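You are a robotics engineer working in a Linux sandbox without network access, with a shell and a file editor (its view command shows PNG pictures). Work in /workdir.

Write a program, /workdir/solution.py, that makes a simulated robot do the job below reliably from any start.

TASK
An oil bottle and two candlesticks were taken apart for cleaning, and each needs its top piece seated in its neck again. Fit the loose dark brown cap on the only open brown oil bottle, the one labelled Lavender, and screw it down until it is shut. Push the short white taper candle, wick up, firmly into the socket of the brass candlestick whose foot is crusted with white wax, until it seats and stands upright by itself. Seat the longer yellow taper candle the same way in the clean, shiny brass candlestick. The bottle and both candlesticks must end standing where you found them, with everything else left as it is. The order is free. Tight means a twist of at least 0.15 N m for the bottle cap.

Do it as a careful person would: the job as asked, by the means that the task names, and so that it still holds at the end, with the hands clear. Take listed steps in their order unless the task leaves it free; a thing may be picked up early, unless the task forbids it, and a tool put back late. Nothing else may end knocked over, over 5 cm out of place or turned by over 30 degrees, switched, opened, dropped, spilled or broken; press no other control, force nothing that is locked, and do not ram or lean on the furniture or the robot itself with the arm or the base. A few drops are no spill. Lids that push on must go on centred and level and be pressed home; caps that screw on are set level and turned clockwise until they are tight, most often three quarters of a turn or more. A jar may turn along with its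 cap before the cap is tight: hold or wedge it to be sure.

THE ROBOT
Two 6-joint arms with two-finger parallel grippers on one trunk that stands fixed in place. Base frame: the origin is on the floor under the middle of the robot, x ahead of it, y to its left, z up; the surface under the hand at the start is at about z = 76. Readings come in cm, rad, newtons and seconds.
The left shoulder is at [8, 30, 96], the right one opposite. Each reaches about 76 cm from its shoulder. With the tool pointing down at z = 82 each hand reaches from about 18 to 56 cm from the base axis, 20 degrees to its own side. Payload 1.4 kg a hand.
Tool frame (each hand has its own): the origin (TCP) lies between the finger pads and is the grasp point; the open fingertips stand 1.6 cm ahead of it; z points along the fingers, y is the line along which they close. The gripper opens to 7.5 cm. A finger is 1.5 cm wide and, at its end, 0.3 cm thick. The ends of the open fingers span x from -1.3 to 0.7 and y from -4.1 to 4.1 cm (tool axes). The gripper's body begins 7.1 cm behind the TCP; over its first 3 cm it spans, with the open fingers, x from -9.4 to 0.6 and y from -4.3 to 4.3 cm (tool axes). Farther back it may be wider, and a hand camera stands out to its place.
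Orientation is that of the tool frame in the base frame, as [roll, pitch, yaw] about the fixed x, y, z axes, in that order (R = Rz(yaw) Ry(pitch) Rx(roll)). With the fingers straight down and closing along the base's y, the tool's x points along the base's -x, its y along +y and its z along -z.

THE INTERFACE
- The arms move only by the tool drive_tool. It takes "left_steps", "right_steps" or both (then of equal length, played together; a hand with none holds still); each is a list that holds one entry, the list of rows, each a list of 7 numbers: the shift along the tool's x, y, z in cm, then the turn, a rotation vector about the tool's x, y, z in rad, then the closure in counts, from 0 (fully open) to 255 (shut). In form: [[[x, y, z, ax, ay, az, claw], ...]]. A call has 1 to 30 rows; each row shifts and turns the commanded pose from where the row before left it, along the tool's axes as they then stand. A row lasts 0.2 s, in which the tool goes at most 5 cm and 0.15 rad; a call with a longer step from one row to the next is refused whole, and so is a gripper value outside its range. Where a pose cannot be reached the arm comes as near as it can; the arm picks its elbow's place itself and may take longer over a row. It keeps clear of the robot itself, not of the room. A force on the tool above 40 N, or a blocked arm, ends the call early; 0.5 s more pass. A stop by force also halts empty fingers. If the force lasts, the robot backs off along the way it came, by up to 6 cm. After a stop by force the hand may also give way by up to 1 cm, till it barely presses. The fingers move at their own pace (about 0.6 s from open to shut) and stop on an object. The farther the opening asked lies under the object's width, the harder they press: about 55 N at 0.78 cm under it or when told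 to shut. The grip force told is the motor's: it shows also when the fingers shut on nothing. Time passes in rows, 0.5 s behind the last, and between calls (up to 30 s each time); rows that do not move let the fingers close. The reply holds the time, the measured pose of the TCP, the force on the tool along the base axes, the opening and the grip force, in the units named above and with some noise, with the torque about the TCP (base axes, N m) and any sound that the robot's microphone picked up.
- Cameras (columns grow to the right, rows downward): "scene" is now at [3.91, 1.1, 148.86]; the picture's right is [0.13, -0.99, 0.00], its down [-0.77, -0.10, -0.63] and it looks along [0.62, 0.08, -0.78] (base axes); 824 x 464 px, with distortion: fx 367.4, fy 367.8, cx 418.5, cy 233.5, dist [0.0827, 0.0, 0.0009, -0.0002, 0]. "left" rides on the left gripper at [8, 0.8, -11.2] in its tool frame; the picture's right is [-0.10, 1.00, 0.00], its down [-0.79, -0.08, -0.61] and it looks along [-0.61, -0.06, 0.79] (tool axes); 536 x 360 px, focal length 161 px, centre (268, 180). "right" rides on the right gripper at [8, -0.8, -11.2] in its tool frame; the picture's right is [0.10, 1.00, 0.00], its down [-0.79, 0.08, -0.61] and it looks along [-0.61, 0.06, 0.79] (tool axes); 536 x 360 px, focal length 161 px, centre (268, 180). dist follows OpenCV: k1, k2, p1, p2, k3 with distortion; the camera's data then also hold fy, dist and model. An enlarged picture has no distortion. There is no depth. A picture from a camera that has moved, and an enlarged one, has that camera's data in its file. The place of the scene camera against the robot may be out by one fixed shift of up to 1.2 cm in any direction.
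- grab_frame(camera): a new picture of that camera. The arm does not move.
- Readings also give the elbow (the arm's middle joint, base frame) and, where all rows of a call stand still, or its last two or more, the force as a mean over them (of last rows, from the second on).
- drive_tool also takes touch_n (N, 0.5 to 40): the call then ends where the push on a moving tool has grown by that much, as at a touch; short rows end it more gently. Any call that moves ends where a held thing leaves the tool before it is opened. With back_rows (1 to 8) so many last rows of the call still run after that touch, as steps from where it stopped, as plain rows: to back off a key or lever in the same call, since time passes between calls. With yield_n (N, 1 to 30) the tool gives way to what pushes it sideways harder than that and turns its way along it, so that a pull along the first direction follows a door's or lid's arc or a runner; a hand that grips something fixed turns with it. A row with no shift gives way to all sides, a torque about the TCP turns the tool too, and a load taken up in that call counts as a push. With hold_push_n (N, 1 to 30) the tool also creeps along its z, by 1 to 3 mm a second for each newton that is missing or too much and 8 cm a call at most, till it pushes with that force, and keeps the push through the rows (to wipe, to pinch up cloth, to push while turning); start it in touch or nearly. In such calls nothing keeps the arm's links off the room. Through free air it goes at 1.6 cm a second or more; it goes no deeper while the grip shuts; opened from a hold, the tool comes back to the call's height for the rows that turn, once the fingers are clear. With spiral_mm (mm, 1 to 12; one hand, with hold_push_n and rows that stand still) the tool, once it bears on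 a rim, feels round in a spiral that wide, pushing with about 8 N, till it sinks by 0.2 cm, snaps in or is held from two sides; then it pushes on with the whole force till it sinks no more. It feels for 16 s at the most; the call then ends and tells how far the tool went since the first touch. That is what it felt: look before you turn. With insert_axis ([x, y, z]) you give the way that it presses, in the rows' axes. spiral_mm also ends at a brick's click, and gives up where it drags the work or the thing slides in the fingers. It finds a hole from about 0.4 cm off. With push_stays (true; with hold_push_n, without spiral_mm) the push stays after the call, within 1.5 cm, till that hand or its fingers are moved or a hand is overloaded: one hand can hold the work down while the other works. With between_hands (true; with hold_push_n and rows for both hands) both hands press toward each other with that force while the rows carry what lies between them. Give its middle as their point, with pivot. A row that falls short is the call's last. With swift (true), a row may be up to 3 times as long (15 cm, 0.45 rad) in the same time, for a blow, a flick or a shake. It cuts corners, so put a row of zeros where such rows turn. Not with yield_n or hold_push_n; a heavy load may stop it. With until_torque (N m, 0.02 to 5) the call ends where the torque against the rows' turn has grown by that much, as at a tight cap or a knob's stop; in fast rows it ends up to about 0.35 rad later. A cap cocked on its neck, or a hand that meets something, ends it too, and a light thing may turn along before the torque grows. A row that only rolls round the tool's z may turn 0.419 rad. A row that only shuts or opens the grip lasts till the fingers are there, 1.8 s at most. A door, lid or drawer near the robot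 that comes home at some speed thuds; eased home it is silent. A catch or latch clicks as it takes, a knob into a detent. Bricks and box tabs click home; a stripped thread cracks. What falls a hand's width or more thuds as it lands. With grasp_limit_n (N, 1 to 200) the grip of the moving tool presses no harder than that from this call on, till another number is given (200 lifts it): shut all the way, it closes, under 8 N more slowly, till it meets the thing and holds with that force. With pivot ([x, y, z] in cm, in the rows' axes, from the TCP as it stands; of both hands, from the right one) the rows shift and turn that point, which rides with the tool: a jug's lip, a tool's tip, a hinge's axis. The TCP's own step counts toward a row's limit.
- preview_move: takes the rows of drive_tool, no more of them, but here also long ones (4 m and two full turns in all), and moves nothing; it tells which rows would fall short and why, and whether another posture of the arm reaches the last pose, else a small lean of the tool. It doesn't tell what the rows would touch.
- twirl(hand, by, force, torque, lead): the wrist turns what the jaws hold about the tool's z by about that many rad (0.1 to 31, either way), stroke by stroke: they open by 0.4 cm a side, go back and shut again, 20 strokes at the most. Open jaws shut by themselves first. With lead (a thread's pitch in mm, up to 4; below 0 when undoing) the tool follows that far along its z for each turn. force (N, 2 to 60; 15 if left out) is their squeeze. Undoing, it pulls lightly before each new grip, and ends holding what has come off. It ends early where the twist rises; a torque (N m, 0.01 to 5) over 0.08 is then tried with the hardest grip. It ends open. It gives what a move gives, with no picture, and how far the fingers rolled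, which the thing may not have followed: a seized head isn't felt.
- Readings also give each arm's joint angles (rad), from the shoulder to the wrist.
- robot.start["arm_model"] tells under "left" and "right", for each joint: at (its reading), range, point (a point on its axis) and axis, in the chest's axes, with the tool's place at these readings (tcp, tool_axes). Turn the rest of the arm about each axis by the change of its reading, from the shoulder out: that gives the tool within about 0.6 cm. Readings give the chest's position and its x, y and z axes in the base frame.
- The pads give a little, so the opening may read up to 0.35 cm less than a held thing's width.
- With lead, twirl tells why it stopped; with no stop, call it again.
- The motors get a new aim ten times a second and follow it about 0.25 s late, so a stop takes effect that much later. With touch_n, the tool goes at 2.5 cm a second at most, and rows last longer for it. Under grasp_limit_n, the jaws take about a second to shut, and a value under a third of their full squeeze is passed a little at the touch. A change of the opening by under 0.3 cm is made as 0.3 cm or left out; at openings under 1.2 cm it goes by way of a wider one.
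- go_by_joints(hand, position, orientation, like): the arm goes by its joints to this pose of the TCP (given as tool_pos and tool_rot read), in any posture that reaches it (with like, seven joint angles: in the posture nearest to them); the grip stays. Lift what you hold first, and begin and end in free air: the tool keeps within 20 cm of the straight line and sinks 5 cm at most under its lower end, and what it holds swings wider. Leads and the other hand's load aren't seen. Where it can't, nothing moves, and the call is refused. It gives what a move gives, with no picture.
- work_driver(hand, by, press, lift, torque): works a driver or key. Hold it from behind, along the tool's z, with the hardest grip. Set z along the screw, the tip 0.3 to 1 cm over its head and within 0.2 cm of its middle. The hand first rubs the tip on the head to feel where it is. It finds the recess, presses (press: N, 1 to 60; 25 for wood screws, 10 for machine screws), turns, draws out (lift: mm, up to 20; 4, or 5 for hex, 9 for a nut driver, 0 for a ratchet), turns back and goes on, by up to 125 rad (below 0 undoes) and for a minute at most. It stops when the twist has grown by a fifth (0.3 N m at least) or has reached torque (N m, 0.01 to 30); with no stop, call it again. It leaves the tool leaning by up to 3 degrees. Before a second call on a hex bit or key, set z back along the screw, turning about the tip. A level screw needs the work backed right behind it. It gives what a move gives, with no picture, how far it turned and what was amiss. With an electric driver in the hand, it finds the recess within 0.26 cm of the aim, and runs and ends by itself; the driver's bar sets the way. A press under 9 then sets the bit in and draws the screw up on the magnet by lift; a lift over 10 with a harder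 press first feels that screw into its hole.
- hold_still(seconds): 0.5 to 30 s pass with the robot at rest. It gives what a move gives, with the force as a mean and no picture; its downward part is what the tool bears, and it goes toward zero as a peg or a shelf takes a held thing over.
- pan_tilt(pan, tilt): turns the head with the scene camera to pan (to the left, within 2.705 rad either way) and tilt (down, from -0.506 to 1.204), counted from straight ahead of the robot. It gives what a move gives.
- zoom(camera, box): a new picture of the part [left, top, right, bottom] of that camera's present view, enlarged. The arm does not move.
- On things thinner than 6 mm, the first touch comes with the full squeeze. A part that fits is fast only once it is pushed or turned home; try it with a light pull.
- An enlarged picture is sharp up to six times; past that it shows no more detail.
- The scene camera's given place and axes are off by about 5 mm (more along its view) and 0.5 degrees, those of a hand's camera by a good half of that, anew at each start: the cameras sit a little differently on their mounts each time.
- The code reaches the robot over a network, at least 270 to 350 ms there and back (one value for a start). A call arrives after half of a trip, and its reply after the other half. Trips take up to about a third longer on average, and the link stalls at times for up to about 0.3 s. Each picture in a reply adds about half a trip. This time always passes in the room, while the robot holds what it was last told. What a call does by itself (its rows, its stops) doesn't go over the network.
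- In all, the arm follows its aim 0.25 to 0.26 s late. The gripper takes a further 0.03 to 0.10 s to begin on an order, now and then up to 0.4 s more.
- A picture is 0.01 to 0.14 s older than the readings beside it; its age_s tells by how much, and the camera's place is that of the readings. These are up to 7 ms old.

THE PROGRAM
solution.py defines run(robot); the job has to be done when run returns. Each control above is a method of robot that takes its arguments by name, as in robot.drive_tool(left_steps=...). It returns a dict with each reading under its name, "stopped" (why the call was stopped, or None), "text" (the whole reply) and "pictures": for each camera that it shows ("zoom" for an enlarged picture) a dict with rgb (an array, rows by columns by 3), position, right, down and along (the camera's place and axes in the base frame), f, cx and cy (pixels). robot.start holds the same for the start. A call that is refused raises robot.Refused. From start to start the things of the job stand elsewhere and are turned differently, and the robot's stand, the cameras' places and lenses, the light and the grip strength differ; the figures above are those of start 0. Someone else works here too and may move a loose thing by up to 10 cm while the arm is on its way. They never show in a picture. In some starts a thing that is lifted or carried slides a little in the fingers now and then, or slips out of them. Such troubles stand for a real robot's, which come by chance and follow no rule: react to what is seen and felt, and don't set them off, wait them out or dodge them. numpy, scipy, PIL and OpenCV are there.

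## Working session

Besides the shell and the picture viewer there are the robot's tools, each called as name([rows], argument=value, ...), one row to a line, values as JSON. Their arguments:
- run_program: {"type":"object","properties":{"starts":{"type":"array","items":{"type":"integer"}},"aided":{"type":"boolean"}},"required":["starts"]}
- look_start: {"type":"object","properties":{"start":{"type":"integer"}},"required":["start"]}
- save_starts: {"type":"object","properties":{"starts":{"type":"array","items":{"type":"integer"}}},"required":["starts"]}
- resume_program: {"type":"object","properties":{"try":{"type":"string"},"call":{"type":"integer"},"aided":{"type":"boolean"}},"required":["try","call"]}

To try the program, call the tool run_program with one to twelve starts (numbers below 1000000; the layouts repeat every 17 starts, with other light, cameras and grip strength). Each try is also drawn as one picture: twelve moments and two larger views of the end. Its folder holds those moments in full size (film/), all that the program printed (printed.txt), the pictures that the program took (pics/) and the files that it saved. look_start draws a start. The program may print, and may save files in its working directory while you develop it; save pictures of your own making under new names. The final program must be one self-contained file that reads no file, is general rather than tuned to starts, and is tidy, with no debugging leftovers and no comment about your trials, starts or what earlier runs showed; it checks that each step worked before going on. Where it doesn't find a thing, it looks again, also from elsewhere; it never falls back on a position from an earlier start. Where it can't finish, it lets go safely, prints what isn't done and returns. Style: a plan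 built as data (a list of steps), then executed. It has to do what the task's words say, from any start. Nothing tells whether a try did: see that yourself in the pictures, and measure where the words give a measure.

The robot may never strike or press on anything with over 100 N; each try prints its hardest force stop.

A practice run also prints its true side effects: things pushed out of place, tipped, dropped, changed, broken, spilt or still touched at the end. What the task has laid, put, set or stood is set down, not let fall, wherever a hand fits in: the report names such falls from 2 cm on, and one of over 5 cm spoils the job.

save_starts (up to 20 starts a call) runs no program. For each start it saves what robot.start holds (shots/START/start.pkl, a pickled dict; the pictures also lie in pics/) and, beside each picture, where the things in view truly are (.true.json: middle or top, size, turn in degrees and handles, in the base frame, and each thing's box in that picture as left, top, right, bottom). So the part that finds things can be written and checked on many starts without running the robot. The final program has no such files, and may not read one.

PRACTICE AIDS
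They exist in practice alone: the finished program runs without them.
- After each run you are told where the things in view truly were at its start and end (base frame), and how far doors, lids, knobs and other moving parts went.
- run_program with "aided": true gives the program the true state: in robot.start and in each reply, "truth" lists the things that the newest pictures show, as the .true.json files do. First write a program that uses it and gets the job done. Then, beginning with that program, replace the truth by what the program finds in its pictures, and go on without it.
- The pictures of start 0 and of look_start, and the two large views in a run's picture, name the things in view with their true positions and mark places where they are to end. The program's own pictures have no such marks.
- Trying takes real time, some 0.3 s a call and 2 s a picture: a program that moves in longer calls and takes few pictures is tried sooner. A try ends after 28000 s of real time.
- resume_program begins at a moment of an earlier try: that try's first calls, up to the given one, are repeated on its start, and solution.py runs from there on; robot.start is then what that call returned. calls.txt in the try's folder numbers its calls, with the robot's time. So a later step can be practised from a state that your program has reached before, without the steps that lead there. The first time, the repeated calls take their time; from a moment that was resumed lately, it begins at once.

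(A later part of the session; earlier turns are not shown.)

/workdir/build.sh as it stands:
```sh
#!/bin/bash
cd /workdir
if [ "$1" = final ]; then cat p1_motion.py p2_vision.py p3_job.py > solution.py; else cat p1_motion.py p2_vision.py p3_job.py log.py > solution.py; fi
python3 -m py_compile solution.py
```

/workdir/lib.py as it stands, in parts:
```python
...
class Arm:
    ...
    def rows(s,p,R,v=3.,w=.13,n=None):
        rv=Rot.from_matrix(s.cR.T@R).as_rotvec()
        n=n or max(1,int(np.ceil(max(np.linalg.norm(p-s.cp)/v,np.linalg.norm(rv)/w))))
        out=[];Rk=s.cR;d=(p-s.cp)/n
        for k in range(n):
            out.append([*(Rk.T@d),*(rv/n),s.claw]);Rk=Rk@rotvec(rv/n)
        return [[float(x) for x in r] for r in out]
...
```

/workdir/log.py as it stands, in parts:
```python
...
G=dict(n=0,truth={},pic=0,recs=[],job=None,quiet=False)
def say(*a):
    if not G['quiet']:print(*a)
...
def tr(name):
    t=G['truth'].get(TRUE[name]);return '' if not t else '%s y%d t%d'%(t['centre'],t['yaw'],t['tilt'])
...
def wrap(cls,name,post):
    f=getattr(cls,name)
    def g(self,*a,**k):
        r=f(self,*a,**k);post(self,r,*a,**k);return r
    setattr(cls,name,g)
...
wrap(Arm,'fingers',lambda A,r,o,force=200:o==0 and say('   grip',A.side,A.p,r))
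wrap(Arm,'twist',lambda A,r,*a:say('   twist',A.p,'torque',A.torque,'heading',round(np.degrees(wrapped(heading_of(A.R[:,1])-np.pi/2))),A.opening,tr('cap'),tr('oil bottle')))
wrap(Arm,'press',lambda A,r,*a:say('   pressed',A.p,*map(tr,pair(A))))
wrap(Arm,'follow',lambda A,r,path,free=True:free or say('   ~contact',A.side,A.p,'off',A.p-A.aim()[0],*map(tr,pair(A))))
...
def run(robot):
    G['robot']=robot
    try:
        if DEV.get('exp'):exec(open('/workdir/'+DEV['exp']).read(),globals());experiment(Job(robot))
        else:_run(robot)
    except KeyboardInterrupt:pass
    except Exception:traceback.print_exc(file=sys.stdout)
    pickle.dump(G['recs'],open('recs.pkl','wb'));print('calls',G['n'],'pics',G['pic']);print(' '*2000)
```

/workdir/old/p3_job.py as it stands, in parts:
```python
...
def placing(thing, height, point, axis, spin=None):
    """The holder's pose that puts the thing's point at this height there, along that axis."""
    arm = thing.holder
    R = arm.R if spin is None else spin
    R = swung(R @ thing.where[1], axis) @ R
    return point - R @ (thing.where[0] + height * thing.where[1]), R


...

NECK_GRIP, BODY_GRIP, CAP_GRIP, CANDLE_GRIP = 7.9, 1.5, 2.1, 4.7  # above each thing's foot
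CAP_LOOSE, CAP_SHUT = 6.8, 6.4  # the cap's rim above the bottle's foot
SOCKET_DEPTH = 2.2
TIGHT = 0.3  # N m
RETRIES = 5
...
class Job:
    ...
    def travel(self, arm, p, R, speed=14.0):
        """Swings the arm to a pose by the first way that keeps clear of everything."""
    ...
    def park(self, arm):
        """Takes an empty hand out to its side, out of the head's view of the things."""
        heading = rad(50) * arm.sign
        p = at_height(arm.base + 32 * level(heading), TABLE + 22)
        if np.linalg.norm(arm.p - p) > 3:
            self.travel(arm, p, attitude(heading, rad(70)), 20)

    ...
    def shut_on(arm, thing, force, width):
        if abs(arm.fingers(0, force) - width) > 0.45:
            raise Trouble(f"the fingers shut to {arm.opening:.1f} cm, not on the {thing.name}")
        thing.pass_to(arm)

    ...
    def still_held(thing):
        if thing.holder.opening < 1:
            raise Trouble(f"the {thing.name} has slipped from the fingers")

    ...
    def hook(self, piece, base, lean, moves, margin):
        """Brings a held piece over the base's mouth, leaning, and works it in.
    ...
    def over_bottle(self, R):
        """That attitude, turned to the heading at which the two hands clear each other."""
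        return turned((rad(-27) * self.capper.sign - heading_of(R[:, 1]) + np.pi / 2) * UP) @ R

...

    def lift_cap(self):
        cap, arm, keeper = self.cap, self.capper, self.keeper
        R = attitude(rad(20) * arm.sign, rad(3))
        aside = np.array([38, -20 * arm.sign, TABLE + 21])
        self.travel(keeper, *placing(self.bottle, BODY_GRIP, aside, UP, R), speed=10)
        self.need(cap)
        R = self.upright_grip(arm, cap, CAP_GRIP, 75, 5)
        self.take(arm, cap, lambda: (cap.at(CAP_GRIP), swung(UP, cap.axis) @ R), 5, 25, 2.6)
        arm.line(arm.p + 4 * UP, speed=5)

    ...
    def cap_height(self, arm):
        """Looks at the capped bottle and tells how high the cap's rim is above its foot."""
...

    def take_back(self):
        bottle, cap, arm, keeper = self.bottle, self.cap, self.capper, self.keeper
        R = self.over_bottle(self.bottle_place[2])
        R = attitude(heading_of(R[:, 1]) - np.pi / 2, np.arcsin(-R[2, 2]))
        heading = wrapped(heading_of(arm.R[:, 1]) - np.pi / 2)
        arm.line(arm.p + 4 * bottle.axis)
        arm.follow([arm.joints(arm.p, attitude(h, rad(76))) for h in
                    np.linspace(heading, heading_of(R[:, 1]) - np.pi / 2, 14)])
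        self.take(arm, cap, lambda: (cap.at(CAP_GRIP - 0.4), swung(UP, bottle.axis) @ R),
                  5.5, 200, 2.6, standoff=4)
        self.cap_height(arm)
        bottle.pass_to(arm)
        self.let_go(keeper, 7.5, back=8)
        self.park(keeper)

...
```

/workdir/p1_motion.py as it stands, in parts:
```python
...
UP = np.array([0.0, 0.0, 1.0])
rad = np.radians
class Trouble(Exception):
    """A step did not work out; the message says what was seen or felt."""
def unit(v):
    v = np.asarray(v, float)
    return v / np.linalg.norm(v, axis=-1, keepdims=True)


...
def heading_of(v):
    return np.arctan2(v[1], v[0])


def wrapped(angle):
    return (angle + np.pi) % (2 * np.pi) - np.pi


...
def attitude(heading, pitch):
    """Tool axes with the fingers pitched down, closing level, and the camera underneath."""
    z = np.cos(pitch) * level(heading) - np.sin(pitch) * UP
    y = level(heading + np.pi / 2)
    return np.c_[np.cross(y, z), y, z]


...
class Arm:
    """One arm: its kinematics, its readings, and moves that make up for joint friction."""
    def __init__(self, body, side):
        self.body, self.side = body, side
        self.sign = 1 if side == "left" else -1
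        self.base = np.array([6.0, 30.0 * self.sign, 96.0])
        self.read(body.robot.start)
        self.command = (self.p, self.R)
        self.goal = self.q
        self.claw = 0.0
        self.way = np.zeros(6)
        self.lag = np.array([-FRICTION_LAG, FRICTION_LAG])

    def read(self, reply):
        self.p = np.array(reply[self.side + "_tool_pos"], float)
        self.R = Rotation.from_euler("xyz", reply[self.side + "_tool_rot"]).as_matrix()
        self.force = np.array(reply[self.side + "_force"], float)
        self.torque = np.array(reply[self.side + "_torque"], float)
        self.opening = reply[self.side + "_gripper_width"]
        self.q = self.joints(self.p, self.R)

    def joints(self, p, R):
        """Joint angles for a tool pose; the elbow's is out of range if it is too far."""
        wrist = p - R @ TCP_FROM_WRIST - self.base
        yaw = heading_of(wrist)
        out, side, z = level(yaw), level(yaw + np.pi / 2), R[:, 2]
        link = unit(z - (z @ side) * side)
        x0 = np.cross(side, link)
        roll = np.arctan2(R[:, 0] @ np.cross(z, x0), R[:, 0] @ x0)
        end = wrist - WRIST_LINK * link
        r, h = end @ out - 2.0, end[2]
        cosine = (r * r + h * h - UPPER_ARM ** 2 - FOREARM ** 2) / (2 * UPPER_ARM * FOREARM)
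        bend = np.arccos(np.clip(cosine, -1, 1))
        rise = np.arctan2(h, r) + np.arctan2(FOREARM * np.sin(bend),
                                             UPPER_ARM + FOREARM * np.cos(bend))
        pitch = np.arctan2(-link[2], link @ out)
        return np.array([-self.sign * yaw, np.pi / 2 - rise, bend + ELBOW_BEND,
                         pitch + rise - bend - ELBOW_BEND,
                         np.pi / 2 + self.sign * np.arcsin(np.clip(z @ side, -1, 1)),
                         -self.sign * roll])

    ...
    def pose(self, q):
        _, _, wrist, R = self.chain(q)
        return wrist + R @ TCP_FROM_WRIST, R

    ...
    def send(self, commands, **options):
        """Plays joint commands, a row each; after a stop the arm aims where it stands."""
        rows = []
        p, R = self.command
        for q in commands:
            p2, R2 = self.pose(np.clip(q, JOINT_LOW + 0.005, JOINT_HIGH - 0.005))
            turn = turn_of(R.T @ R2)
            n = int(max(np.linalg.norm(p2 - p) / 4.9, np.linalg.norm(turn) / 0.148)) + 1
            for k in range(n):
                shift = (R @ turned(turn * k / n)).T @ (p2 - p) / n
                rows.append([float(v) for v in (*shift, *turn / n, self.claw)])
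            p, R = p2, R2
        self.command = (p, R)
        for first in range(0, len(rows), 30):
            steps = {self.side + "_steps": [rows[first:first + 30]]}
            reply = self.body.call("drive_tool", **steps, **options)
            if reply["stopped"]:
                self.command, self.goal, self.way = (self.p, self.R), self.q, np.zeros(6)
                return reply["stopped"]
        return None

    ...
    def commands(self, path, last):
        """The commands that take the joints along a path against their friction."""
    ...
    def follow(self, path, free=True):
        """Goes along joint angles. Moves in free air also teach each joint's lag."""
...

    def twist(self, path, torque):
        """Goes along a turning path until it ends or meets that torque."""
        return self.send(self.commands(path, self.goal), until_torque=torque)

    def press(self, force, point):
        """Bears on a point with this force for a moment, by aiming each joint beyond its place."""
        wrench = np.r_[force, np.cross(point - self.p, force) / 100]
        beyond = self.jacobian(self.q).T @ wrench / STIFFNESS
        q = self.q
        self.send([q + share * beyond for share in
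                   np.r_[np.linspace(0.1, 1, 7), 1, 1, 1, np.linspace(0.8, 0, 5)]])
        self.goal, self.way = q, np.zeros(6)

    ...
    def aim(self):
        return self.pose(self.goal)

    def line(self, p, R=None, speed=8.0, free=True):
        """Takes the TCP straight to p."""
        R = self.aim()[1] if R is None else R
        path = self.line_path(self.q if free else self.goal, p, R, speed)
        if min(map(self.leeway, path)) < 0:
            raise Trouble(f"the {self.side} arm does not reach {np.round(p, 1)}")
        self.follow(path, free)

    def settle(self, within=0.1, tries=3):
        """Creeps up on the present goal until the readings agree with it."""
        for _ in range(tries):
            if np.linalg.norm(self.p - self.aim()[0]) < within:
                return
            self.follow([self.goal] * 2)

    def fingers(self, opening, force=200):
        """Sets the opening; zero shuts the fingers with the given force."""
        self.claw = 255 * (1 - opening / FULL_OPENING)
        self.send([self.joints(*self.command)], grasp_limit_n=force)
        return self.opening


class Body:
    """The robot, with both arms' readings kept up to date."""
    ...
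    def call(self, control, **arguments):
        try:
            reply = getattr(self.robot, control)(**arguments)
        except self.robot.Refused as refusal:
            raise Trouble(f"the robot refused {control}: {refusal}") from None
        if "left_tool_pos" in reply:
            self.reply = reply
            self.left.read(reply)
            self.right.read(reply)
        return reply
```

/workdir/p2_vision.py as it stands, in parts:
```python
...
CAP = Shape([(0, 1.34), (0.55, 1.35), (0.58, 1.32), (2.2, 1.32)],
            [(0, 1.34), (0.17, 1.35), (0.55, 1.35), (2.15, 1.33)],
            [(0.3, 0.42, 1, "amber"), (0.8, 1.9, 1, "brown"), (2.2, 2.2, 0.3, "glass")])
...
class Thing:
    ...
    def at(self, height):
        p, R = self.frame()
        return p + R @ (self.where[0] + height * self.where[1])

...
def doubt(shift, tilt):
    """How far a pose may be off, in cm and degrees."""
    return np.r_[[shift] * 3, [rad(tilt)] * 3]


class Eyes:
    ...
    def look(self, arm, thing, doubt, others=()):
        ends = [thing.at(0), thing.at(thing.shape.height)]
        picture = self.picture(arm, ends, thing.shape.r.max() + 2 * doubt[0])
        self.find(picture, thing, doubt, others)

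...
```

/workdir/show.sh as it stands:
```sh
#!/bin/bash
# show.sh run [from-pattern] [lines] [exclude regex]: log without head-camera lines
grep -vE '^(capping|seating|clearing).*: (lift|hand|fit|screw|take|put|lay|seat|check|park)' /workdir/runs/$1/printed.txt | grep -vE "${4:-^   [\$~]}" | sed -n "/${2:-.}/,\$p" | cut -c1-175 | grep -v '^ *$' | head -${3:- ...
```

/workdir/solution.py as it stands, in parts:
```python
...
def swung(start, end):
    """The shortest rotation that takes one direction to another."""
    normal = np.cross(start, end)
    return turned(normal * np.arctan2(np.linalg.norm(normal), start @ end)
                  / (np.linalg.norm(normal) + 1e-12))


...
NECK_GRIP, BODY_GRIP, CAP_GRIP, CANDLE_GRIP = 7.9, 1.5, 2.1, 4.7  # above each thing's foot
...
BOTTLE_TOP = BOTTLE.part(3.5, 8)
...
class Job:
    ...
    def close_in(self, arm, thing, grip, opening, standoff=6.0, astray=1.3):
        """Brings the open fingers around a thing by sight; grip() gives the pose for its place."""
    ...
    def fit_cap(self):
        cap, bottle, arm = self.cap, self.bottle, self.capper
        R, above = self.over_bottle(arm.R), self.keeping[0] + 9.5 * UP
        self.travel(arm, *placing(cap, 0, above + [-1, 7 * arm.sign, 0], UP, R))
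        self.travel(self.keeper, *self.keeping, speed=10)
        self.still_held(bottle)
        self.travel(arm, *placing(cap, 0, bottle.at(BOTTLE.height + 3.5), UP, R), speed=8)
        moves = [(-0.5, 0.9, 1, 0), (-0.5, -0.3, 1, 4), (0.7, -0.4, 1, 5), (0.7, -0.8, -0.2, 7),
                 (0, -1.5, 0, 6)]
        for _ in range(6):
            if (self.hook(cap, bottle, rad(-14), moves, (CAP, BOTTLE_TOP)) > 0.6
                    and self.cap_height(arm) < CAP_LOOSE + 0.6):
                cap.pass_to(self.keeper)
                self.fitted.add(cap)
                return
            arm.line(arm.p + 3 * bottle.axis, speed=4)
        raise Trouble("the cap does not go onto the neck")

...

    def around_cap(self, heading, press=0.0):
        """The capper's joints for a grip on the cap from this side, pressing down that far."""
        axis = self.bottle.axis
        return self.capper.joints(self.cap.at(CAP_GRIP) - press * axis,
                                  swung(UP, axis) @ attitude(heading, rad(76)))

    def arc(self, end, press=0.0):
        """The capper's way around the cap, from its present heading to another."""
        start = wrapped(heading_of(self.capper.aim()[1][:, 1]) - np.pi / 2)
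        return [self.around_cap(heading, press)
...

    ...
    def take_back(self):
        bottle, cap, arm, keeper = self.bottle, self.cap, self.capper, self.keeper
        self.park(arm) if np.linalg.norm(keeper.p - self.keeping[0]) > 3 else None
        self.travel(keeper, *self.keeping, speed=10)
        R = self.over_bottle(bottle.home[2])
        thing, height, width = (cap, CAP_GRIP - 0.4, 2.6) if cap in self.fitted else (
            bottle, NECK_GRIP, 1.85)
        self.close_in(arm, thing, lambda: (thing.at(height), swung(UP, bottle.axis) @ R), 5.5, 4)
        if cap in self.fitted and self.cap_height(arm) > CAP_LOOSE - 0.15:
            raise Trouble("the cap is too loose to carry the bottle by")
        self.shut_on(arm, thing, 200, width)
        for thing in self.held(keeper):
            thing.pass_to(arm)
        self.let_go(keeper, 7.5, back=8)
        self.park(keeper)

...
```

```bash
cd /workdir && python3 - <<'EOF'
s=open('p1_motion.py').read()
s=s.replace('''        """Plays joint commands, a row each; after a stop the arm aims where it stands."""''','''        """Plays joint commands, a row each; tells why it was stopped, if it was."""''')
s=s.replace('''            if reply["stopped"]:
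                self.command, self.goal, self.way = (self.p, self.R), self.q, np.zeros(6)
                return reply["stopped"]
''','''            if reply["stopped"]:
                return reply["stopped"]
''')
s=s.replace('''        self.read(body.robot.start)
        self.command = (self.p, self.R)
        self.goal = self.q
        self.claw = 0.0
        self.way = np.zeros(6)
''','''        self.read(body.robot.start)
        self.start_afresh()
        self.claw = 0.0
''')
s=s.replace('''    def joints(self, p, R):
''','''    def start_afresh(self):
        """At the start and after any stop, the arm aims where it stands."""
        self.command, self.goal, self.way = (self.p, self.R), self.q, np.zeros(6)

    def joints(self, p, R):
''')
s=s.replace('''            self.left.read(reply)
            self.right.read(reply)
''','''            for arm in (self.left, self.right):
                arm.read(reply)
                if reply["stopped"]:
                    arm.start_afresh()
''')
open('p1_motion.py','w').write(s)
EOF
cat > x.py <<'EOF'
def experiment(J):
    global CAP_GRIP
    cap,bottle,arm,H=J.cap,J.bottle,J.capper,J.keeper;first=rad(70);arm.fingers(4.4);CAP_GRIP=1.6;G['quiet']=True
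    def rep(t):print(t,'h',round(np.degrees(wrapped(heading_of(arm.R[:,1])-np.pi/2))),'aim',round(np.degrees(wrapped(heading_of(arm.aim()[1][:,1])-np.pi/2))),'C',arm.p,'tq',arm.torque,'H',H.p,H.torque[2],arm.opening,J.body.reply['left_finger_force'],tr('cap'),tr('oil bottle'))
    def regrip(f):
        arm.fingers(4.4);arm.follow(J.arc(first));J.eyes.look(arm,cap,doubt(.6,4));arm.line(*arm.pose(J.around_cap(first)),speed=3);arm.fingers(0,f)
        arm.follow([J.around_cap(first,p) for p in (.2,.3)],free=False);rep('grip')
    for k in range(2):
        regrip(30);print(arm.twist(J.arc(first-rad(188),.3),.2));rep('stroke')
    regrip(30);arm.follow(J.arc(first-rad(50),.3),free=False);h=first-rad(50)
    for k in range(16):
        h-=rad(4);arm.send(arm.commands(J.arc(h,.3),arm.goal));rep('step')
    print('hard');regrip(200);h=first
    for k in range(12):
        h-=rad(4);arm.send(arm.commands(J.arc(h,.3),arm.goal));rep('step')
EOF
echo '{"stop":true,"resume":["023_start0",64],"exp":"x.py"}' > dev.json; ./build.sh; sed -n '63,66p' runs/023_start0/calls.txt | cut -c1-150
```

```text
63 133.6 s drive_tool
64 134.0 s zoom
65 135.9 s drive_tool
66 139.6 s drive_tool
```

resume_program(try="023_start0", call=64, aided=true)

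```text
start 0: the program ran to its end; ended at 225 s after 56 calls; force stops 0; side effects: lavender oil is still touched; lavender oil/cap is still touched; picture: runs/024_start0/film.png
truly, at the start (base frame, cm): lavender oil bottle middle [42.3, 12.9, 80.0], turned 140.0 degrees; white taper candle middle [40.7, 35.0, 77.0], turned -90.0 degrees; waxy candlestick socket top [56.0, 27.0, 89.6], turned -89.0 degrees; yellow taper candle middle [38.5, -16.0, 77.0], turned -90.0 degrees; brass candlestick socket top [56.0, -8.0, 89.6], turned -97.0 degrees; bottle cap middle [39.0, 18.0, 77.1], turned -90.0 degrees; waxy candlestick middle [56.0, 27.0, 83.9], turned -90.0 degrees; trust card middle [62.0, -32.6, 76.9], its own corners [[54.8, -27.9, 76.8], [55.0, -37.5, 76.8], [69.2, -37.3, 76.9], [69.0, -27.6, 76.9]], 100% lying open; moss card middle [62.0, -32.5, 76.8], its own corners [[54.8, -27.8, 76.8], [55.0, -37.5, 76.8], [69.2, -37.2, 76.8], [69.0, -27.5, 76.8]], 100% lying open; frost card middle [62.0, -32.5, 76.3], its own corners [[54.8, -27.7, 76.2], [55.0, -37.4, 76.2], [69.2, -37.2, 76.2], [69.0, -27.5, 76.2]], 100% lying open; brass candlestick middle [56.0, -8.0, 83.9], turned -90.0 degrees; marbled listen card middle [62.5, -46.5, 76.1], its own corners [[54.9, -42.4, 76.0], [55.9, -52.1, 76.0], [70.1, -50.6, 76.0], [69.1, -40.9, 76.0]], 100% lying open; shelter card middle [61.4, 51.1, 76.2], its own corners [[54.0, 55.5, 76.1], [54.6, 45.8, 76.1], [68.8, 46.7, 76.1], [68.2, 56.4, 76.1]], 100% lying open; purple stone middle [62.5, 51.0, 77.0], turned 145.0 degrees; marbled begin card middle [61.4, 5.9, 76.1], its own corners [[55.5, 12.1, 76.0], [53.4, 2.6, 76.0], [67.3, -0.4, 76.0], [69.3, 9.1, 76.1]], 100% lying open; marbled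 breathe card middle [64.4, 7.3, 76.0], its own corners [[56.7, 11.1, 76.0], [58.1, 1.5, 76.0], [72.1, 3.5, 76.0], [70.7, 13.1, 76.0]], 100% lying open
truly, at the end (base frame, cm): lavender oil bottle middle [33.8, 16.9, 87.4], turned 139.0 degrees; white taper candle middle [40.7, 35.0, 77.0], turned -90.0 degrees; waxy candlestick socket top [56.0, 27.0, 89.6], turned -89.0 degrees; yellow taper candle middle [38.5, -16.0, 77.0], turned -90.0 degrees; brass candlestick socket top [56.0, -8.0, 89.6], turned -97.0 degrees; bottle cap middle [33.8, 17.4, 91.0], turned -55.0 degrees; waxy candlestick middle [56.0, 27.0, 83.9], turned -90.0 degrees; marbled begin card middle [61.4, 5.9, 76.1], its own corners [[55.5, 12.1, 76.0], [53.4, 2.6, 76.0], [67.3, -0.4, 76.0], [69.3, 9.1, 76.1]], 100% lying open; brass candlestick middle [56.0, -8.0, 83.9], turned -90.0 degrees; marbled breathe card middle [64.4, 7.3, 76.0], its own corners [[56.7, 11.1, 76.0], [58.1, 1.5, 76.0], [72.1, 3.5, 76.0], [70.7, 13.1, 76.0]], 100% lying open; hive card middle [74.6, 18.1, 76.8], its own corners [[66.4, 20.7, 77.1], [69.2, 11.5, 76.3], [82.8, 15.6, 76.4], [80.0, 24.8, 77.1]], 100% lying open; summit card middle [75.9, 17.3, 76.6], its own corners [[69.9, 23.5, 77.2], [72.3, 9.5, 76.1], [81.9, 11.2, 76.1], [79.4, 25.2, 77.1]], 100% lying open; morning card middle [77.0, 15.1, 76.1], its own corners [[69.1, 18.6, 76.0], [70.9, 9.0, 76.1], [84.8, 11.6, 76.0], [83.1, 21.1, 76.0]], 100% lying open
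truly, parts that move: lighter trigger slides from 0 (shut) to 9 (open) mm: -0 at the start, -0 to -0 on the way, -0 at the end
8 [33.9, 16.8, 87.5] y139 t8
step h 31 aim 30 C [34.42 17.69 91.47] tq [0.38 0.13 0.1 ] H [32.98 16.12 85.78] -0.07 2.52 55.2 [33.8, 17.3, 91.1] y-47 t8 [33.8, 16.8, 87.5] y139 t8
step h 27 aim 26 C [34.36 17.66 91.45] tq [0.31 0.13 0.09] H [32.94 16.14 85.76] -0.04 2.52 55.4 [33.8, 17.4, 91.0] y-51 t8 [33.8, 16.9, 87.4] y139 t8
step h 23 aim 22 C [34.38 17.67 91.45] tq [0.36 0.19 0.05] H [32.93 16.13 85.75] -0.07 2.52 55.1 [33.8, 17.4, 91.0] y-55 t8 [33.8, 16.9, 87.4] y139 t8
calls 120 pics 4
```

```bash
cd /workdir && sed -i "s/print(' '\*2000)/print('.'+' '*2500+'.')/" log.py; ./show.sh 024_start0 . 45 | cut -c1-150
```

```text
grip h 70 aim 70 C [35.41 17.14 93.72] tq [-0.1   0.07 -0.05] H [33.83 16.27 87.75] -0.03 2.59 26.0 [35.1, 16.7, 93.4] y-99 t2 [35.1, 16.5, 89.5] y136
   ! 72 stopped in row 13 (left hand): the torque grew by the amount asked; the commanded pose is now the measured one []
stopped in row 13 (left hand): the torque grew by the amount asked; the commanded pose is now the measured one
stroke h -7 aim -7 C [35.08 16.97 93.52] tq [ 0.06 -0.07 -0.04] H [33.58 16.39 87.57] 0.03 2.58 26.4 [34.6, 17.0, 93.2] y-177 t3 [34.6, 16.8, 89.4] y1
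grip h 70 aim 70 C [34.98 17.47 93.44] tq [-0.09  0.15 -0.06] H [33.6  16.32 87.41] -0.04 2.58 26.1 [34.6, 16.9, 93.0] y-177 t3 [34.7, 16.7, 89.2] y13
   ! 79 stopped in row 12 (left hand): the torque grew by the amount asked; the commanded pose is now the measured one []
stopped in row 12 (left hand): the torque grew by the amount asked; the commanded pose is now the measured one
stroke h -6 aim -6 C [34.93 17.14 93.06] tq [ 0.   -0.07 -0.06] H [33.36 16.35 87.03] 0.03 2.58 26.0 [34.3, 17.1, 92.6] y106 t4 [34.4, 16.9, 88.8] y13
grip h 70 aim 70 C [34.67 17.57 92.83] tq [-0.02  0.05 -0.05] H [33.36 16.29 86.88] 0.02 2.6 26.4 [34.3, 17.1, 92.4] y106 t4 [34.4, 16.8, 88.6] y138 t
step h 17 aim 16 C [34.65 17.44 92.26] tq [0.3  0.08 0.09] H [33.22 16.22 86.32] -0.04 2.59 26.0 [34.1, 17.2, 91.8] y53 t6 [34.1, 16.8, 88.1] y139 t6
step h 12 aim 12 C [34.56 17.4  92.09] tq [0.29 0.2  0.08] H [33.15 16.2  86.2 ] -0.05 2.59 26.3 [34.0, 17.2, 91.6] y48 t7 [34.1, 16.8, 87.9] y139 t6
step h 8 aim 8 C [34.52 17.4  92.04] tq [0.31 0.2  0.1 ] H [33.15 16.21 86.12] -0.09 2.59 25.8 [34.0, 17.2, 91.5] y44 t7 [34.0, 16.8, 87.8] y139 t6
step h 4 aim 4 C [34.5  17.39 91.9 ] tq [ 0.26  0.13 -0.01] H [33.14 16.18 86.03] -0.06 2.59 26.0 [34.0, 17.2, 91.4] y40 t7 [34.0, 16.8, 87.7] y139 t7
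step h 0 aim 0 C [34.48 17.37 91.82] tq [0.37 0.09 0.06] H [33.09 16.15 85.92] -0.02 2.59 25.9 [34.0, 17.2, 91.3] y36 t7 [34.0, 16.8, 87.6] y139 t7
step h -4 aim -4 C [34.44 17.33 91.7 ] tq [0.38 0.09 0.06] H [33.03 16.13 85.83] -0.07 2.59 25.4 [33.9, 17.3, 91.2] y32 t8 [33.9, 16.8, 87.5] y139 t7
step h -8 aim -8 C [34.4  17.35 91.6 ] tq [0.37 0.08 0.09] H [33.03 16.14 85.76] -0.03 2.59 25.4 [33.9, 17.3, 91.1] y28 t8 [33.9, 16.8, 87.5] y139 t7
step h -12 aim -12 C [34.36 17.32 91.53] tq [0.47 0.09 0.11] H [33.   16.1  85.65] -0.09 2.59 25.5 [33.9, 17.3, 91.0] y24 t8 [33.9, 16.8, 87.3] y139 t
step h -16 aim -16 C [34.32 17.3  91.43] tq [0.39 0.06 0.09] H [32.98 16.1  85.61] -0.06 2.59 25.9 [33.9, 17.3, 90.9] y20 t8 [33.8, 16.8, 87.3] y139 t
step h -20 aim -20 C [34.28 17.29 91.38] tq [ 0.38 -0.06  0.12] H [32.96 16.09 85.57] -0.01 2.59 25.8 [33.8, 17.3, 90.9] y16 t8 [33.8, 16.8, 87.2] y13
step h -24 aim -24 C [34.28 17.29 91.35] tq [0.34 0.   0.08] H [32.94 16.1  85.51] 0.0 2.59 25.6 [33.8, 17.3, 90.9] y12 t8 [33.8, 16.8, 87.2] y139 t8
step h -28 aim -28 C [34.28 17.28 91.37] tq [ 0.25 -0.09  0.03] H [32.95 16.09 85.52] 0.02 2.59 25.9 [33.9, 17.3, 90.9] y8 t9 [33.8, 16.8, 87.2] y139 
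step h -32 aim -32 C [34.29 17.25 91.33] tq [0.35 0.02 0.09] H [32.97 16.08 85.52] -0.01 2.59 26.6 [33.9, 17.3, 90.9] y4 t9 [33.9, 16.8, 87.2] y139 t8
step h -36 aim -36 C [34.34 17.22 91.33] tq [0.18 0.   0.09] H [32.99 16.06 85.49] 0.04 2.59 26.2 [34.0, 17.3, 90.8] y0 t9 [33.9, 16.7, 87.2] y139 t8
step h -40 aim -40 C [34.36 17.17 91.28] tq [ 0.26 -0.08  0.1 ] H [33.01 16.03 85.47] -0.02 2.59 26.0 [34.0, 17.3, 90.8] y-4 t9 [33.9, 16.7, 87.1] y13
step h -44 aim -44 C [34.38 17.13 91.25] tq [ 0.18 -0.11  0.17] H [33.04 16.01 85.46] 0.0 2.59 26.1 [34.1, 17.2, 90.8] y-8 t9 [34.0, 16.7, 87.1] y139 
hard
grip h 70 aim 70 C [34.43 17.76 91.73] tq [ 0.04  0.15 -0.06] H [33.13 16.15 86.06] -0.02 2.52 55.3 [34.1, 17.2, 91.4] y-8 t7 [34.1, 16.8, 87.7] y138 
step h 67 aim 66 C [34.48 17.82 91.67] tq [0.15 0.19 0.07] H [33.12 16.11 85.96] -0.11 2.52 54.9 [34.1, 17.2, 91.3] y-11 t7 [34.1, 16.8, 87.7] y139 t7
step h 63 aim 62 C [34.44 17.75 91.61] tq [0.15 0.17 0.12] H [33.11 16.1  85.91] -0.06 2.52 54.9 [34.1, 17.2, 91.2] y-15 t7 [34.0, 16.8, 87.6] y139 t7
step h 59 aim 58 C [34.49 17.81 91.6 ] tq [0.17 0.09 0.11] H [33.08 16.13 85.91] -0.04 2.52 55.1 [34.0, 17.2, 91.2] y-19 t7 [34.0, 16.8, 87.6] y139 t7
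step h 55 aim 54 C [34.49 17.78 91.58] tq [0.25 0.15 0.09] H [33.08 16.12 85.88] -0.1 2.52 55.1 [34.0, 17.3, 91.2] y-23 t8 [34.0, 16.8, 87.6] y139 t7
step h 51 aim 50 C [34.45 17.78 91.55] tq [0.23 0.09 0.02] H [33.05 16.13 85.87] -0.06 2.52 54.9 [34.0, 17.3, 91.2] y-27 t8 [34.0, 16.8, 87.5] y139 t7
step h 47 aim 46 C [34.43 17.76 91.52] tq [0.27 0.11 0.11] H [33.02 16.12 85.82] -0.11 2.52 55.2 [33.9, 17.3, 91.1] y-31 t8 [33.9, 16.8, 87.5] y139 t8
step h 43 aim 42 C [34.41 17.71 91.5 ] tq [0.26 0.14 0.13] H [33.   16.13 85.81] -0.04 2.52 54.6 [33.9, 17.3, 91.1] y-35 t8 [33.9, 16.8, 87.5] y139 t8
step h 39 aim 38 C [34.42 17.72 91.51] tq [0.25 0.17 0.05] H [33.   16.12 85.8 ] -0.07 2.52 54.9 [33.9, 17.3, 91.1] y-39 t8 [33.9, 16.8, 87.5] y139 t8
step h 35 aim 34 C [34.4  17.65 91.49] tq [0.22 0.15 0.05] H [33.   16.12 85.8 ] -0.05 2.52 54.8 [33.9, 17.3, 91.1] y-43 t8 [33.9, 16.8, 87.5] y139 t8
step h 31 aim 30 C [34.42 17.69 91.47] tq [0.38 0.13 0.1 ] H [32.98 16.12 85.78] -0.07 2.52 55.2 [33.8, 17.3, 91.1] y-47 t8 [33.8, 16.8, 87.5] y139 t8
step h 27 aim 26 C [34.36 17.66 91.45] tq [0.31 0.13 0.09] H [32.94 16.14 85.76] -0.04 2.52 55.4 [33.8, 17.4, 91.0] y-51 t8 [33.8, 16.9, 87.4] y139 t8
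step h 23 aim 22 C [34.38 17.67 91.45] tq [0.36 0.19 0.05] H [32.93 16.13 85.75] -0.07 2.52 55.1 [33.8, 17.4, 91.0] y-55 t8 [33.8, 16.9, 87.4] y139 t8
calls 120 pics 4
```

```bash
cd /workdir && cat > x.py <<'EOF'
def experiment(J):
    cap,bottle,arm,H=J.cap,J.bottle,J.capper,J.keeper;first=rad(70);arm.fingers(4.4);G['quiet']=True
    def rep(t):print(t,'h',round(np.degrees(wrapped(heading_of(arm.R[:,1])-np.pi/2)),1),'aim',round(np.degrees(wrapped(heading_of(arm.aim()[1][:,1])-np.pi/2))),'C',arm.p,'tq',arm.torque[2],'H',H.p,H.torque[2],arm.opening,tr('cap'),tr('oil bottle')[-8:])
    def arc(c,ax,a,b):return [arm.joints(c,swung(UP,ax)@attitude(h,rad(76))) for h in np.linspace(a,b,int(abs(a-b)/.14)+2)[1:]]
    def stroke(f,ends,press=.3):
        arm.fingers(4.4);h=wrapped(heading_of(arm.R[:,1])-np.pi/2);arm.follow(arc(cap.at(1.6),bottle.axis,h,first));J.eyes.look(arm,cap,doubt(.6,4));ax=bottle.axis;c=cap.at(1.6)
        arm.line(c,swung(UP,ax)@attitude(first,rad(76)),speed=3);arm.fingers(0,f);print('grip',J.body.reply['left_finger_force']);h=first
        for e in ends:
            arm.send(arm.commands(arc(c-press*ax,ax,h,rad(e)),arm.goal));h=rad(e);rep('step')
    stroke(35,[-25,-118]);stroke(35,[-25,-118]);stroke(35,np.arange(53,-60,-17));stroke(25,[60,50,40]);stroke(200,np.arange(66,25,-4))
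EOF
./build.sh
```

```text
(no output)
```

resume_program(try="023_start0", call=64, aided=true)

```text
start 0: the program ran to its end; ended at 224 s after 51 calls; force stops 0; side effects: lavender oil is still touched; lavender oil/cap is still touched; picture: runs/025_start0/film.png
truly, at the start (base frame, cm): lavender oil bottle middle [42.3, 12.9, 80.0], turned 140.0 degrees; white taper candle middle [40.7, 35.0, 77.0], turned -90.0 degrees; waxy candlestick socket top [56.0, 27.0, 89.6], turned -89.0 degrees; yellow taper candle middle [38.5, -16.0, 77.0], turned -90.0 degrees; brass candlestick socket top [56.0, -8.0, 89.6], turned -97.0 degrees; bottle cap middle [39.0, 18.0, 77.1], turned -90.0 degrees; waxy candlestick middle [56.0, 27.0, 83.9], turned -90.0 degrees; trust card middle [62.0, -32.6, 76.9], its own corners [[54.8, -27.9, 76.8], [55.0, -37.5, 76.8], [69.2, -37.3, 76.9], [69.0, -27.6, 76.9]], 100% lying open; moss card middle [62.0, -32.5, 76.8], its own corners [[54.8, -27.8, 76.8], [55.0, -37.5, 76.8], [69.2, -37.2, 76.8], [69.0, -27.5, 76.8]], 100% lying open; frost card middle [62.0, -32.5, 76.3], its own corners [[54.8, -27.7, 76.2], [55.0, -37.4, 76.2], [69.2, -37.2, 76.2], [69.0, -27.5, 76.2]], 100% lying open; brass candlestick middle [56.0, -8.0, 83.9], turned -90.0 degrees; marbled listen card middle [62.5, -46.5, 76.1], its own corners [[54.9, -42.4, 76.0], [55.9, -52.1, 76.0], [70.1, -50.6, 76.0], [69.1, -40.9, 76.0]], 100% lying open; shelter card middle [61.4, 51.1, 76.2], its own corners [[54.0, 55.5, 76.1], [54.6, 45.8, 76.1], [68.8, 46.7, 76.1], [68.2, 56.4, 76.1]], 100% lying open; purple stone middle [62.5, 51.0, 77.0], turned 145.0 degrees; marbled begin card middle [61.4, 5.9, 76.1], its own corners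 [[55.5, 12.1, 76.0], [53.4, 2.6, 76.0], [67.3, -0.4, 76.0], [69.3, 9.1, 76.1]], 100% lying open; marbled breathe card middle [64.4, 7.3, 76.0], its own corners [[56.7, 11.1, 76.0], [58.1, 1.5, 76.0], [72.1, 3.5, 76.0], [70.7, 13.1, 76.0]], 100% lying open
truly, at the end (base frame, cm): lavender oil bottle middle [34.9, 16.8, 89.7], turned 134.0 degrees; white taper candle middle [40.7, 35.0, 77.0], turned -90.0 degrees; waxy candlestick socket top [56.0, 27.0, 89.6], turned -89.0 degrees; brass candlestick socket top [56.0, -8.0, 89.6], turned -97.0 degrees; bottle cap middle [34.9, 17.1, 93.2], turned 169.0 degrees; waxy candlestick middle [56.0, 27.0, 83.9], turned -90.0 degrees; marbled begin card middle [61.4, 5.9, 76.1], its own corners [[55.5, 12.1, 76.0], [53.4, 2.6, 76.0], [67.3, -0.4, 76.0], [69.3, 9.1, 76.1]], 100% lying open; marbled breathe card middle [64.4, 7.3, 76.0], its own corners [[56.7, 11.1, 76.0], [58.1, 1.5, 76.0], [72.1, 3.5, 76.0], [70.7, 13.1, 76.0]], 100% lying open; brass candlestick middle [56.0, -8.0, 83.9], turned -90.0 degrees; hive card middle [74.6, 18.1, 76.8], its own corners [[66.4, 20.7, 77.1], [69.2, 11.5, 76.3], [82.8, 15.6, 76.4], [80.0, 24.8, 77.1]], 100% lying open; summit card middle [75.9, 17.3, 76.6], its own corners [[69.9, 23.5, 77.2], [72.3, 9.5, 76.1], [81.9, 11.2, 76.1], [79.4, 25.2, 77.1]], 100% lying open; morning card middle [77.0, 15.1, 76.1], its own corners [[69.1, 18.6, 76.0], [70.9, 9.0, 76.1], [84.8, 11.6, 76.0], [83.1, 21.1, 76.0]], 100% lying open
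                                                                                                                                                                                                                                                                                                                                                                                                                                                                                                                                                                                                                                                                                                                                                                                                                                                                                                                                                                                                                                                                                                                                                                                                                                                                                                                                                                                                                                                                                                                                                                                                                                                                                                                                                                                                                                                                                                                                                                                                                                                                                                                                                                                                                                                                                                                                                                                                                                                                                                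                                                                                                  .
```

```bash
cd /workdir && ./show.sh 025_start0 . 45 | cut -c1-150
```

```text
grip 32.3
step h -25.1 aim -25 C [35.17 16.84 93.64] tq 0.12 H [33.63 16.41 87.7 ] -0.04 2.58 [34.7, 17.0, 93.3] y166 t3  y137 t3
step h -118.3 aim -118 C [34.77 16.87 93.57] tq 0.1 H [33.69 16.37 87.7 ] 0.07 2.58 [35.0, 16.9, 93.2] y73 t3  y136 t3
grip 31.3
step h -25.2 aim -25 C [35.28 17.06 93.56] tq 0.08 H [33.59 16.51 87.99] 0.06 2.54 [34.8, 17.1, 93.4] y-22 t3  y137 t3
step h -118.5 aim -118 C [34.83 16.97 93.49] tq 0.13 H [33.72 16.46 87.98] 0.0 2.54 [35.0, 17.0, 93.3] y-116 t3  y136 t3
grip 30.9
step h 53.3 aim 53 C [35.42 17.42 93.58] tq 0.08 H [33.72 16.47 87.99] -0.05 2.54 [35.0, 17.1, 93.3] y-132 t3  y136 t3
step h 36.1 aim 36 C [35.45 17.42 93.6 ] tq 0.11 H [33.68 16.5  88.02] -0.07 2.54 [34.9, 17.1, 93.3] y-149 t3  y137 t3
step h 19.6 aim 19 C [35.47 17.29 93.65] tq 0.18 H [33.68 16.51 88.06] -0.07 2.54 [34.9, 17.1, 93.3] y-166 t3  y137 t3
step h 3.4 aim 2 C [35.49 17.07 93.69] tq 0.33 H [33.72 16.49 88.08] -0.23 2.54 [34.9, 17.1, 93.3] y178 t3  y136 t3
step h -11.3 aim -15 C [35.63 16.88 93.71] tq 0.74 H [33.98 16.39 88.09] -0.58 2.54 [35.2, 16.9, 93.4] y169 t3  y135 t3
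step h -29.6 aim -32 C [35.72 16.76 93.68] tq 0.44 H [33.89 16.44 88.1 ] -0.4 2.52 [35.0, 17.1, 93.4] y170 t3  y136 t3
step h -48.0 aim -49 C [35.61 16.45 93.72] tq 0.19 H [33.68 16.54 88.08] -0.13 2.32 [34.8, 17.2, 93.4] y171 t3  y137 t3
grip 21.4
step h 62.3 aim 60 C [35.37 17.62 93.78] tq 0.43 H [33.92 16.4  88.03] -0.36 2.58 [35.0, 17.1, 93.3] y170 t4  y136 t4
step h 51.7 aim 50 C [35.63 17.71 93.81] tq 0.26 H [33.89 16.41 88.03] -0.26 2.53 [35.0, 17.1, 93.3] y170 t4  y136 t4
step h 42.0 aim 40 C [35.8  17.74 93.8 ] tq 0.31 H [33.84 16.44 88.05] -0.24 2.48 [34.9, 17.1, 93.3] y170 t4  y136 t4
grip 54.9
step h 68.4 aim 66 C [35.36 17.59 93.71] tq 0.48 H [33.9  16.37 87.94] -0.39 2.52 [35.0, 17.1, 93.2] y170 t4  y136 t4
step h 66.4 aim 62 C [35.6  17.43 93.69] tq 0.8 H [34.2  16.19 87.94] -0.66 2.52 [35.3, 16.9, 93.2] y168 t4  y134 t4
step h 63.6 aim 58 C [35.76 17.37 93.67] tq 0.94 H [34.33 16.1  87.97] -0.8 2.52 [35.4, 16.8, 93.2] y167 t4  y133 t4
step h 59.0 aim 54 C [35.86 17.33 93.66] tq 0.75 H [34.38 16.04 87.94] -0.74 2.52 [35.4, 16.8, 93.2] y167 t4  y133 t4
step h 53.3 aim 50 C [35.85 17.47 93.67] tq 0.46 H [34.22 16.15 87.93] -0.44 2.5 [35.3, 16.9, 93.2] y167 t4  y133 t4
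step h 50.2 aim 46 C [35.88 17.47 93.68] tq 0.68 H [34.17 16.18 87.94] -0.63 2.47 [35.3, 16.9, 93.2] y167 t4  y133 t4
step h 46.2 aim 42 C [35.97 17.49 93.69] tq 0.59 H [34.17 16.18 87.94] -0.6 2.45 [35.2, 16.9, 93.2] y167 t4  y133 t4
step h 41.5 aim 38 C [36.04 17.55 93.68] tq 0.47 H [34.1  16.25 87.96] -0.43 2.42 [35.2, 16.9, 93.2] y168 t4  y133 t4
step h 36.1 aim 34 C [36.03 17.66 93.68] tq 0.29 H [33.93 16.36 87.93] -0.27 2.32 [35.0, 17.0, 93.2] y169 t3  y134 t3
step h 32.2 aim 30 C [36.05 17.69 93.69] tq 0.38 H [33.83 16.4  87.94] -0.37 2.26 [34.9, 17.1, 93.2] y169 t3  y135 t3
step h 29.8 aim 26 C [36.14 17.62 93.71] tq 0.62 H [33.87 16.38 87.95] -0.48 2.24 [34.9, 17.1, 93.2] y169 t4  y134 t3
calls 115 pics 5
.                                                                                                                                                     
```

```bash
cd /workdir
python3 - <<'EOF'
s=open('p1_motion.py').read()
i=s.index('    def twist(self');j=s.index('    def press(self')
s=s[:i]+s[j:]
open('p1_motion.py','w').write(s)
s=open('p3_job.py').read()
i=s.index('    def around_cap(');j=s.index('    def take_back(')
s=s[:i]+'''    def turn_about(self, point, axis, heading, free=True):
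        """Turns the capper's hand about an axis through its TCP, to a heading."""
        arm = self.capper
        start = wrapped(heading_of(arm.aim()[1][:, 1]) - np.pi / 2)
        arm.follow([arm.joints(point, swung(UP, axis) @ attitude(h, CAP_PITCH)) for h in
                    np.linspace(start, heading, int(abs(heading - start) / 0.14) + 2)[1:]], free)

    def stroke(self):
        """Grips the cap and turns it clockwise, half a turn at most; tells the last twist."""
        cap, arm = self.cap, self.capper
        axis, first = self.bottle.axis, rad(70 if arm.sign > 0 else 118)
        self.turn_about(cap.at(TURN_GRIP), axis, first)
        self.eyes.look(arm, cap, doubt(0.7, 4))
        point = cap.at(TURN_GRIP)
        arm.line(point, speed=3)
        self.shut_on(arm, cap, 35, 2.6)
        for heading in first - np.linspace(0, rad(188), 11)[1:]:
            self.turn_about(point - 0.3 * axis, axis, heading, free=False)
            twist = (arm.torque - self.keeper.torque) @ axis / 2
            if twist > TIGHT or arm.opening < 2.35:
                break
        arm.fingers(4.4)
        return twist

    def screw_cap(self):
        cap, bottle, arm = self.cap, self.bottle, self.capper
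        R = self.over_bottle(attitude(0, CAP_PITCH))
        if arm.opening > 3:
            self.keep_bottle()
            self.close_in(arm, cap, lambda: (cap.at(TURN_GRIP), swung(UP, bottle.axis) @ R), 4.4, 4)
        arm.fingers(4.4)
        for _ in range(6):
            if self.stroke() > TIGHT:
                self.turn_about(cap.at(TURN_GRIP), bottle.axis, heading_of(R[:, 1]) - np.pi / 2)
                self.tight = self.cap_height(arm) < CAP_SHUT + 0.25
                break
        if not self.tight:
            raise Trouble("the cap does not screw down tight")
        arm.line(arm.p - 4 * arm.R[:, 2])

'''+s[j:]
s=s.replace('''    def lift_cap(self):''','''    def keep_bottle(self):
        """Brings the bottle back to where it was handed over."""
        if np.linalg.norm(self.keeper.aim()[0] - self.keeping[0]) > 0.1:
            self.travel(self.keeper, *self.keeping, speed=10)
        self.still_held(self.bottle)

    def lift_cap(self):''')
s=s.replace('''        self.travel(self.keeper, *self.keeping, speed=10)
        self.still_held(bottle)
        self.travel(arm, *placing(cap, 0, bottle''','''        self.keep_bottle()
        self.travel(arm, *placing(cap, 0, bottle''')
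s=s.replace('''        self.park(arm) if np.linalg.norm(keeper.p - self.keeping[0]) > 3 else None
        self.travel(keeper, *self.keeping, speed=10)
''','''        self.keep_bottle()
''')
s=s.replace("NECK_GRIP, BODY_GRIP, CAP_GRIP, CANDLE_GRIP = 7.9, 1.5, 2.1, 4.7  # above each thing's foot","# How far above each thing's foot the TCP grips it.\nNECK_GRIP, BODY_GRIP, CAP_GRIP, TURN_GRIP, CANDLE_GRIP = 7.9, 1.5, 2.1, 1.6, 4.7\nCAP_PITCH = rad(76)  # puts the wrist on the cap's axis")
s=s.replace("TIGHT = 0.3 ","TIGHT = 0.35 ").replace("(cap, CAP_GRIP - 0.4, 2.6)","(cap, TURN_GRIP, 2.6)")
open('p3_job.py','w').write(s)
s=open('log.py').read()
i=s.index("wrap(Arm,'twist'");j=s.index("wrap(Arm,'press'")
s=s[:i]+"wrap(Job,'stroke',lambda J,r:say('   stroke twist %.2f'%r,'heading',round(np.degrees(wrapped(heading_of(J.capper.R[:,1])-np.pi/2))),tr('cap'),tr('oil bottle')))\n"+s[j:]
open('log.py','w').write(s)
EOF
cat > x.py <<'EOF'
def experiment(J):
    cap,bottle,arm,H=J.cap,J.bottle,J.capper,J.keeper;G['quiet']=True
    R,above=J.over_bottle(arm.R),J.keeping[0]+9.5*UP
    J.travel(arm,*placing(cap,0,above+[-1,7*arm.sign,0],UP,R));J.keep_bottle();J.travel(arm,*placing(cap,0,bottle.at(11.5),UP,R),speed=8)
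    f0=Arm.follow;rows=[]
    def rel():
        ac=arm.aim()[1][:,1];ah=unit(np.cross(ac,bottle.axis));ac=np.cross(bottle.axis,ah);d=cap.at(0)-bottle.at(8)
        return '[%5.2f %5.2f %5.2f|%3.0f %2.0f]'%(d@ah,d@ac,d@bottle.axis,np.degrees(cap.axis@ah),np.degrees(cap.axis@ac))
    def fol(A,path,free=True):
        if not free and not rows:rows.append(rel())
        f0(A,path,free)
        if not free:rows.append(rel())
    Arm.follow=fol
    V={'A':(-14,[(-.5,.9,1,0),(-.5,-.3,1,4),(.7,-.4,1,5),(.7,-.8,-.2,7),(0,-1.5,0,6)]),
       'B':(-20,[(-.6,1.,1,0),(-.6,-.5,1,4),(1.,-.8,1,7),(1.,-1.2,0,8),(0,-1.6,0,5)]),
       'C':(-14,[(-.5,.9,1,0),(-.5,-.8,1,4),(.9,-1.,1,6),(.9,-1.3,0,7),(0,-1.6,0,5)])}
    for k in range(21):
        n='ABC'[k%3];lean,moves=V[n];rows.clear()
        d=J.hook(cap,bottle,rad(lean),moves,(CAP,BOTTLE_TOP));print(n,'OK' if d>.6 else '--',*rows)
        arm.line(arm.p+3*bottle.axis,speed=4);H.settle()
EOF
echo '{"stop":true,"resume":["023_start0",39],"exp":"x.py"}' > dev.json; ./build.sh
```

```text
(no output)
```

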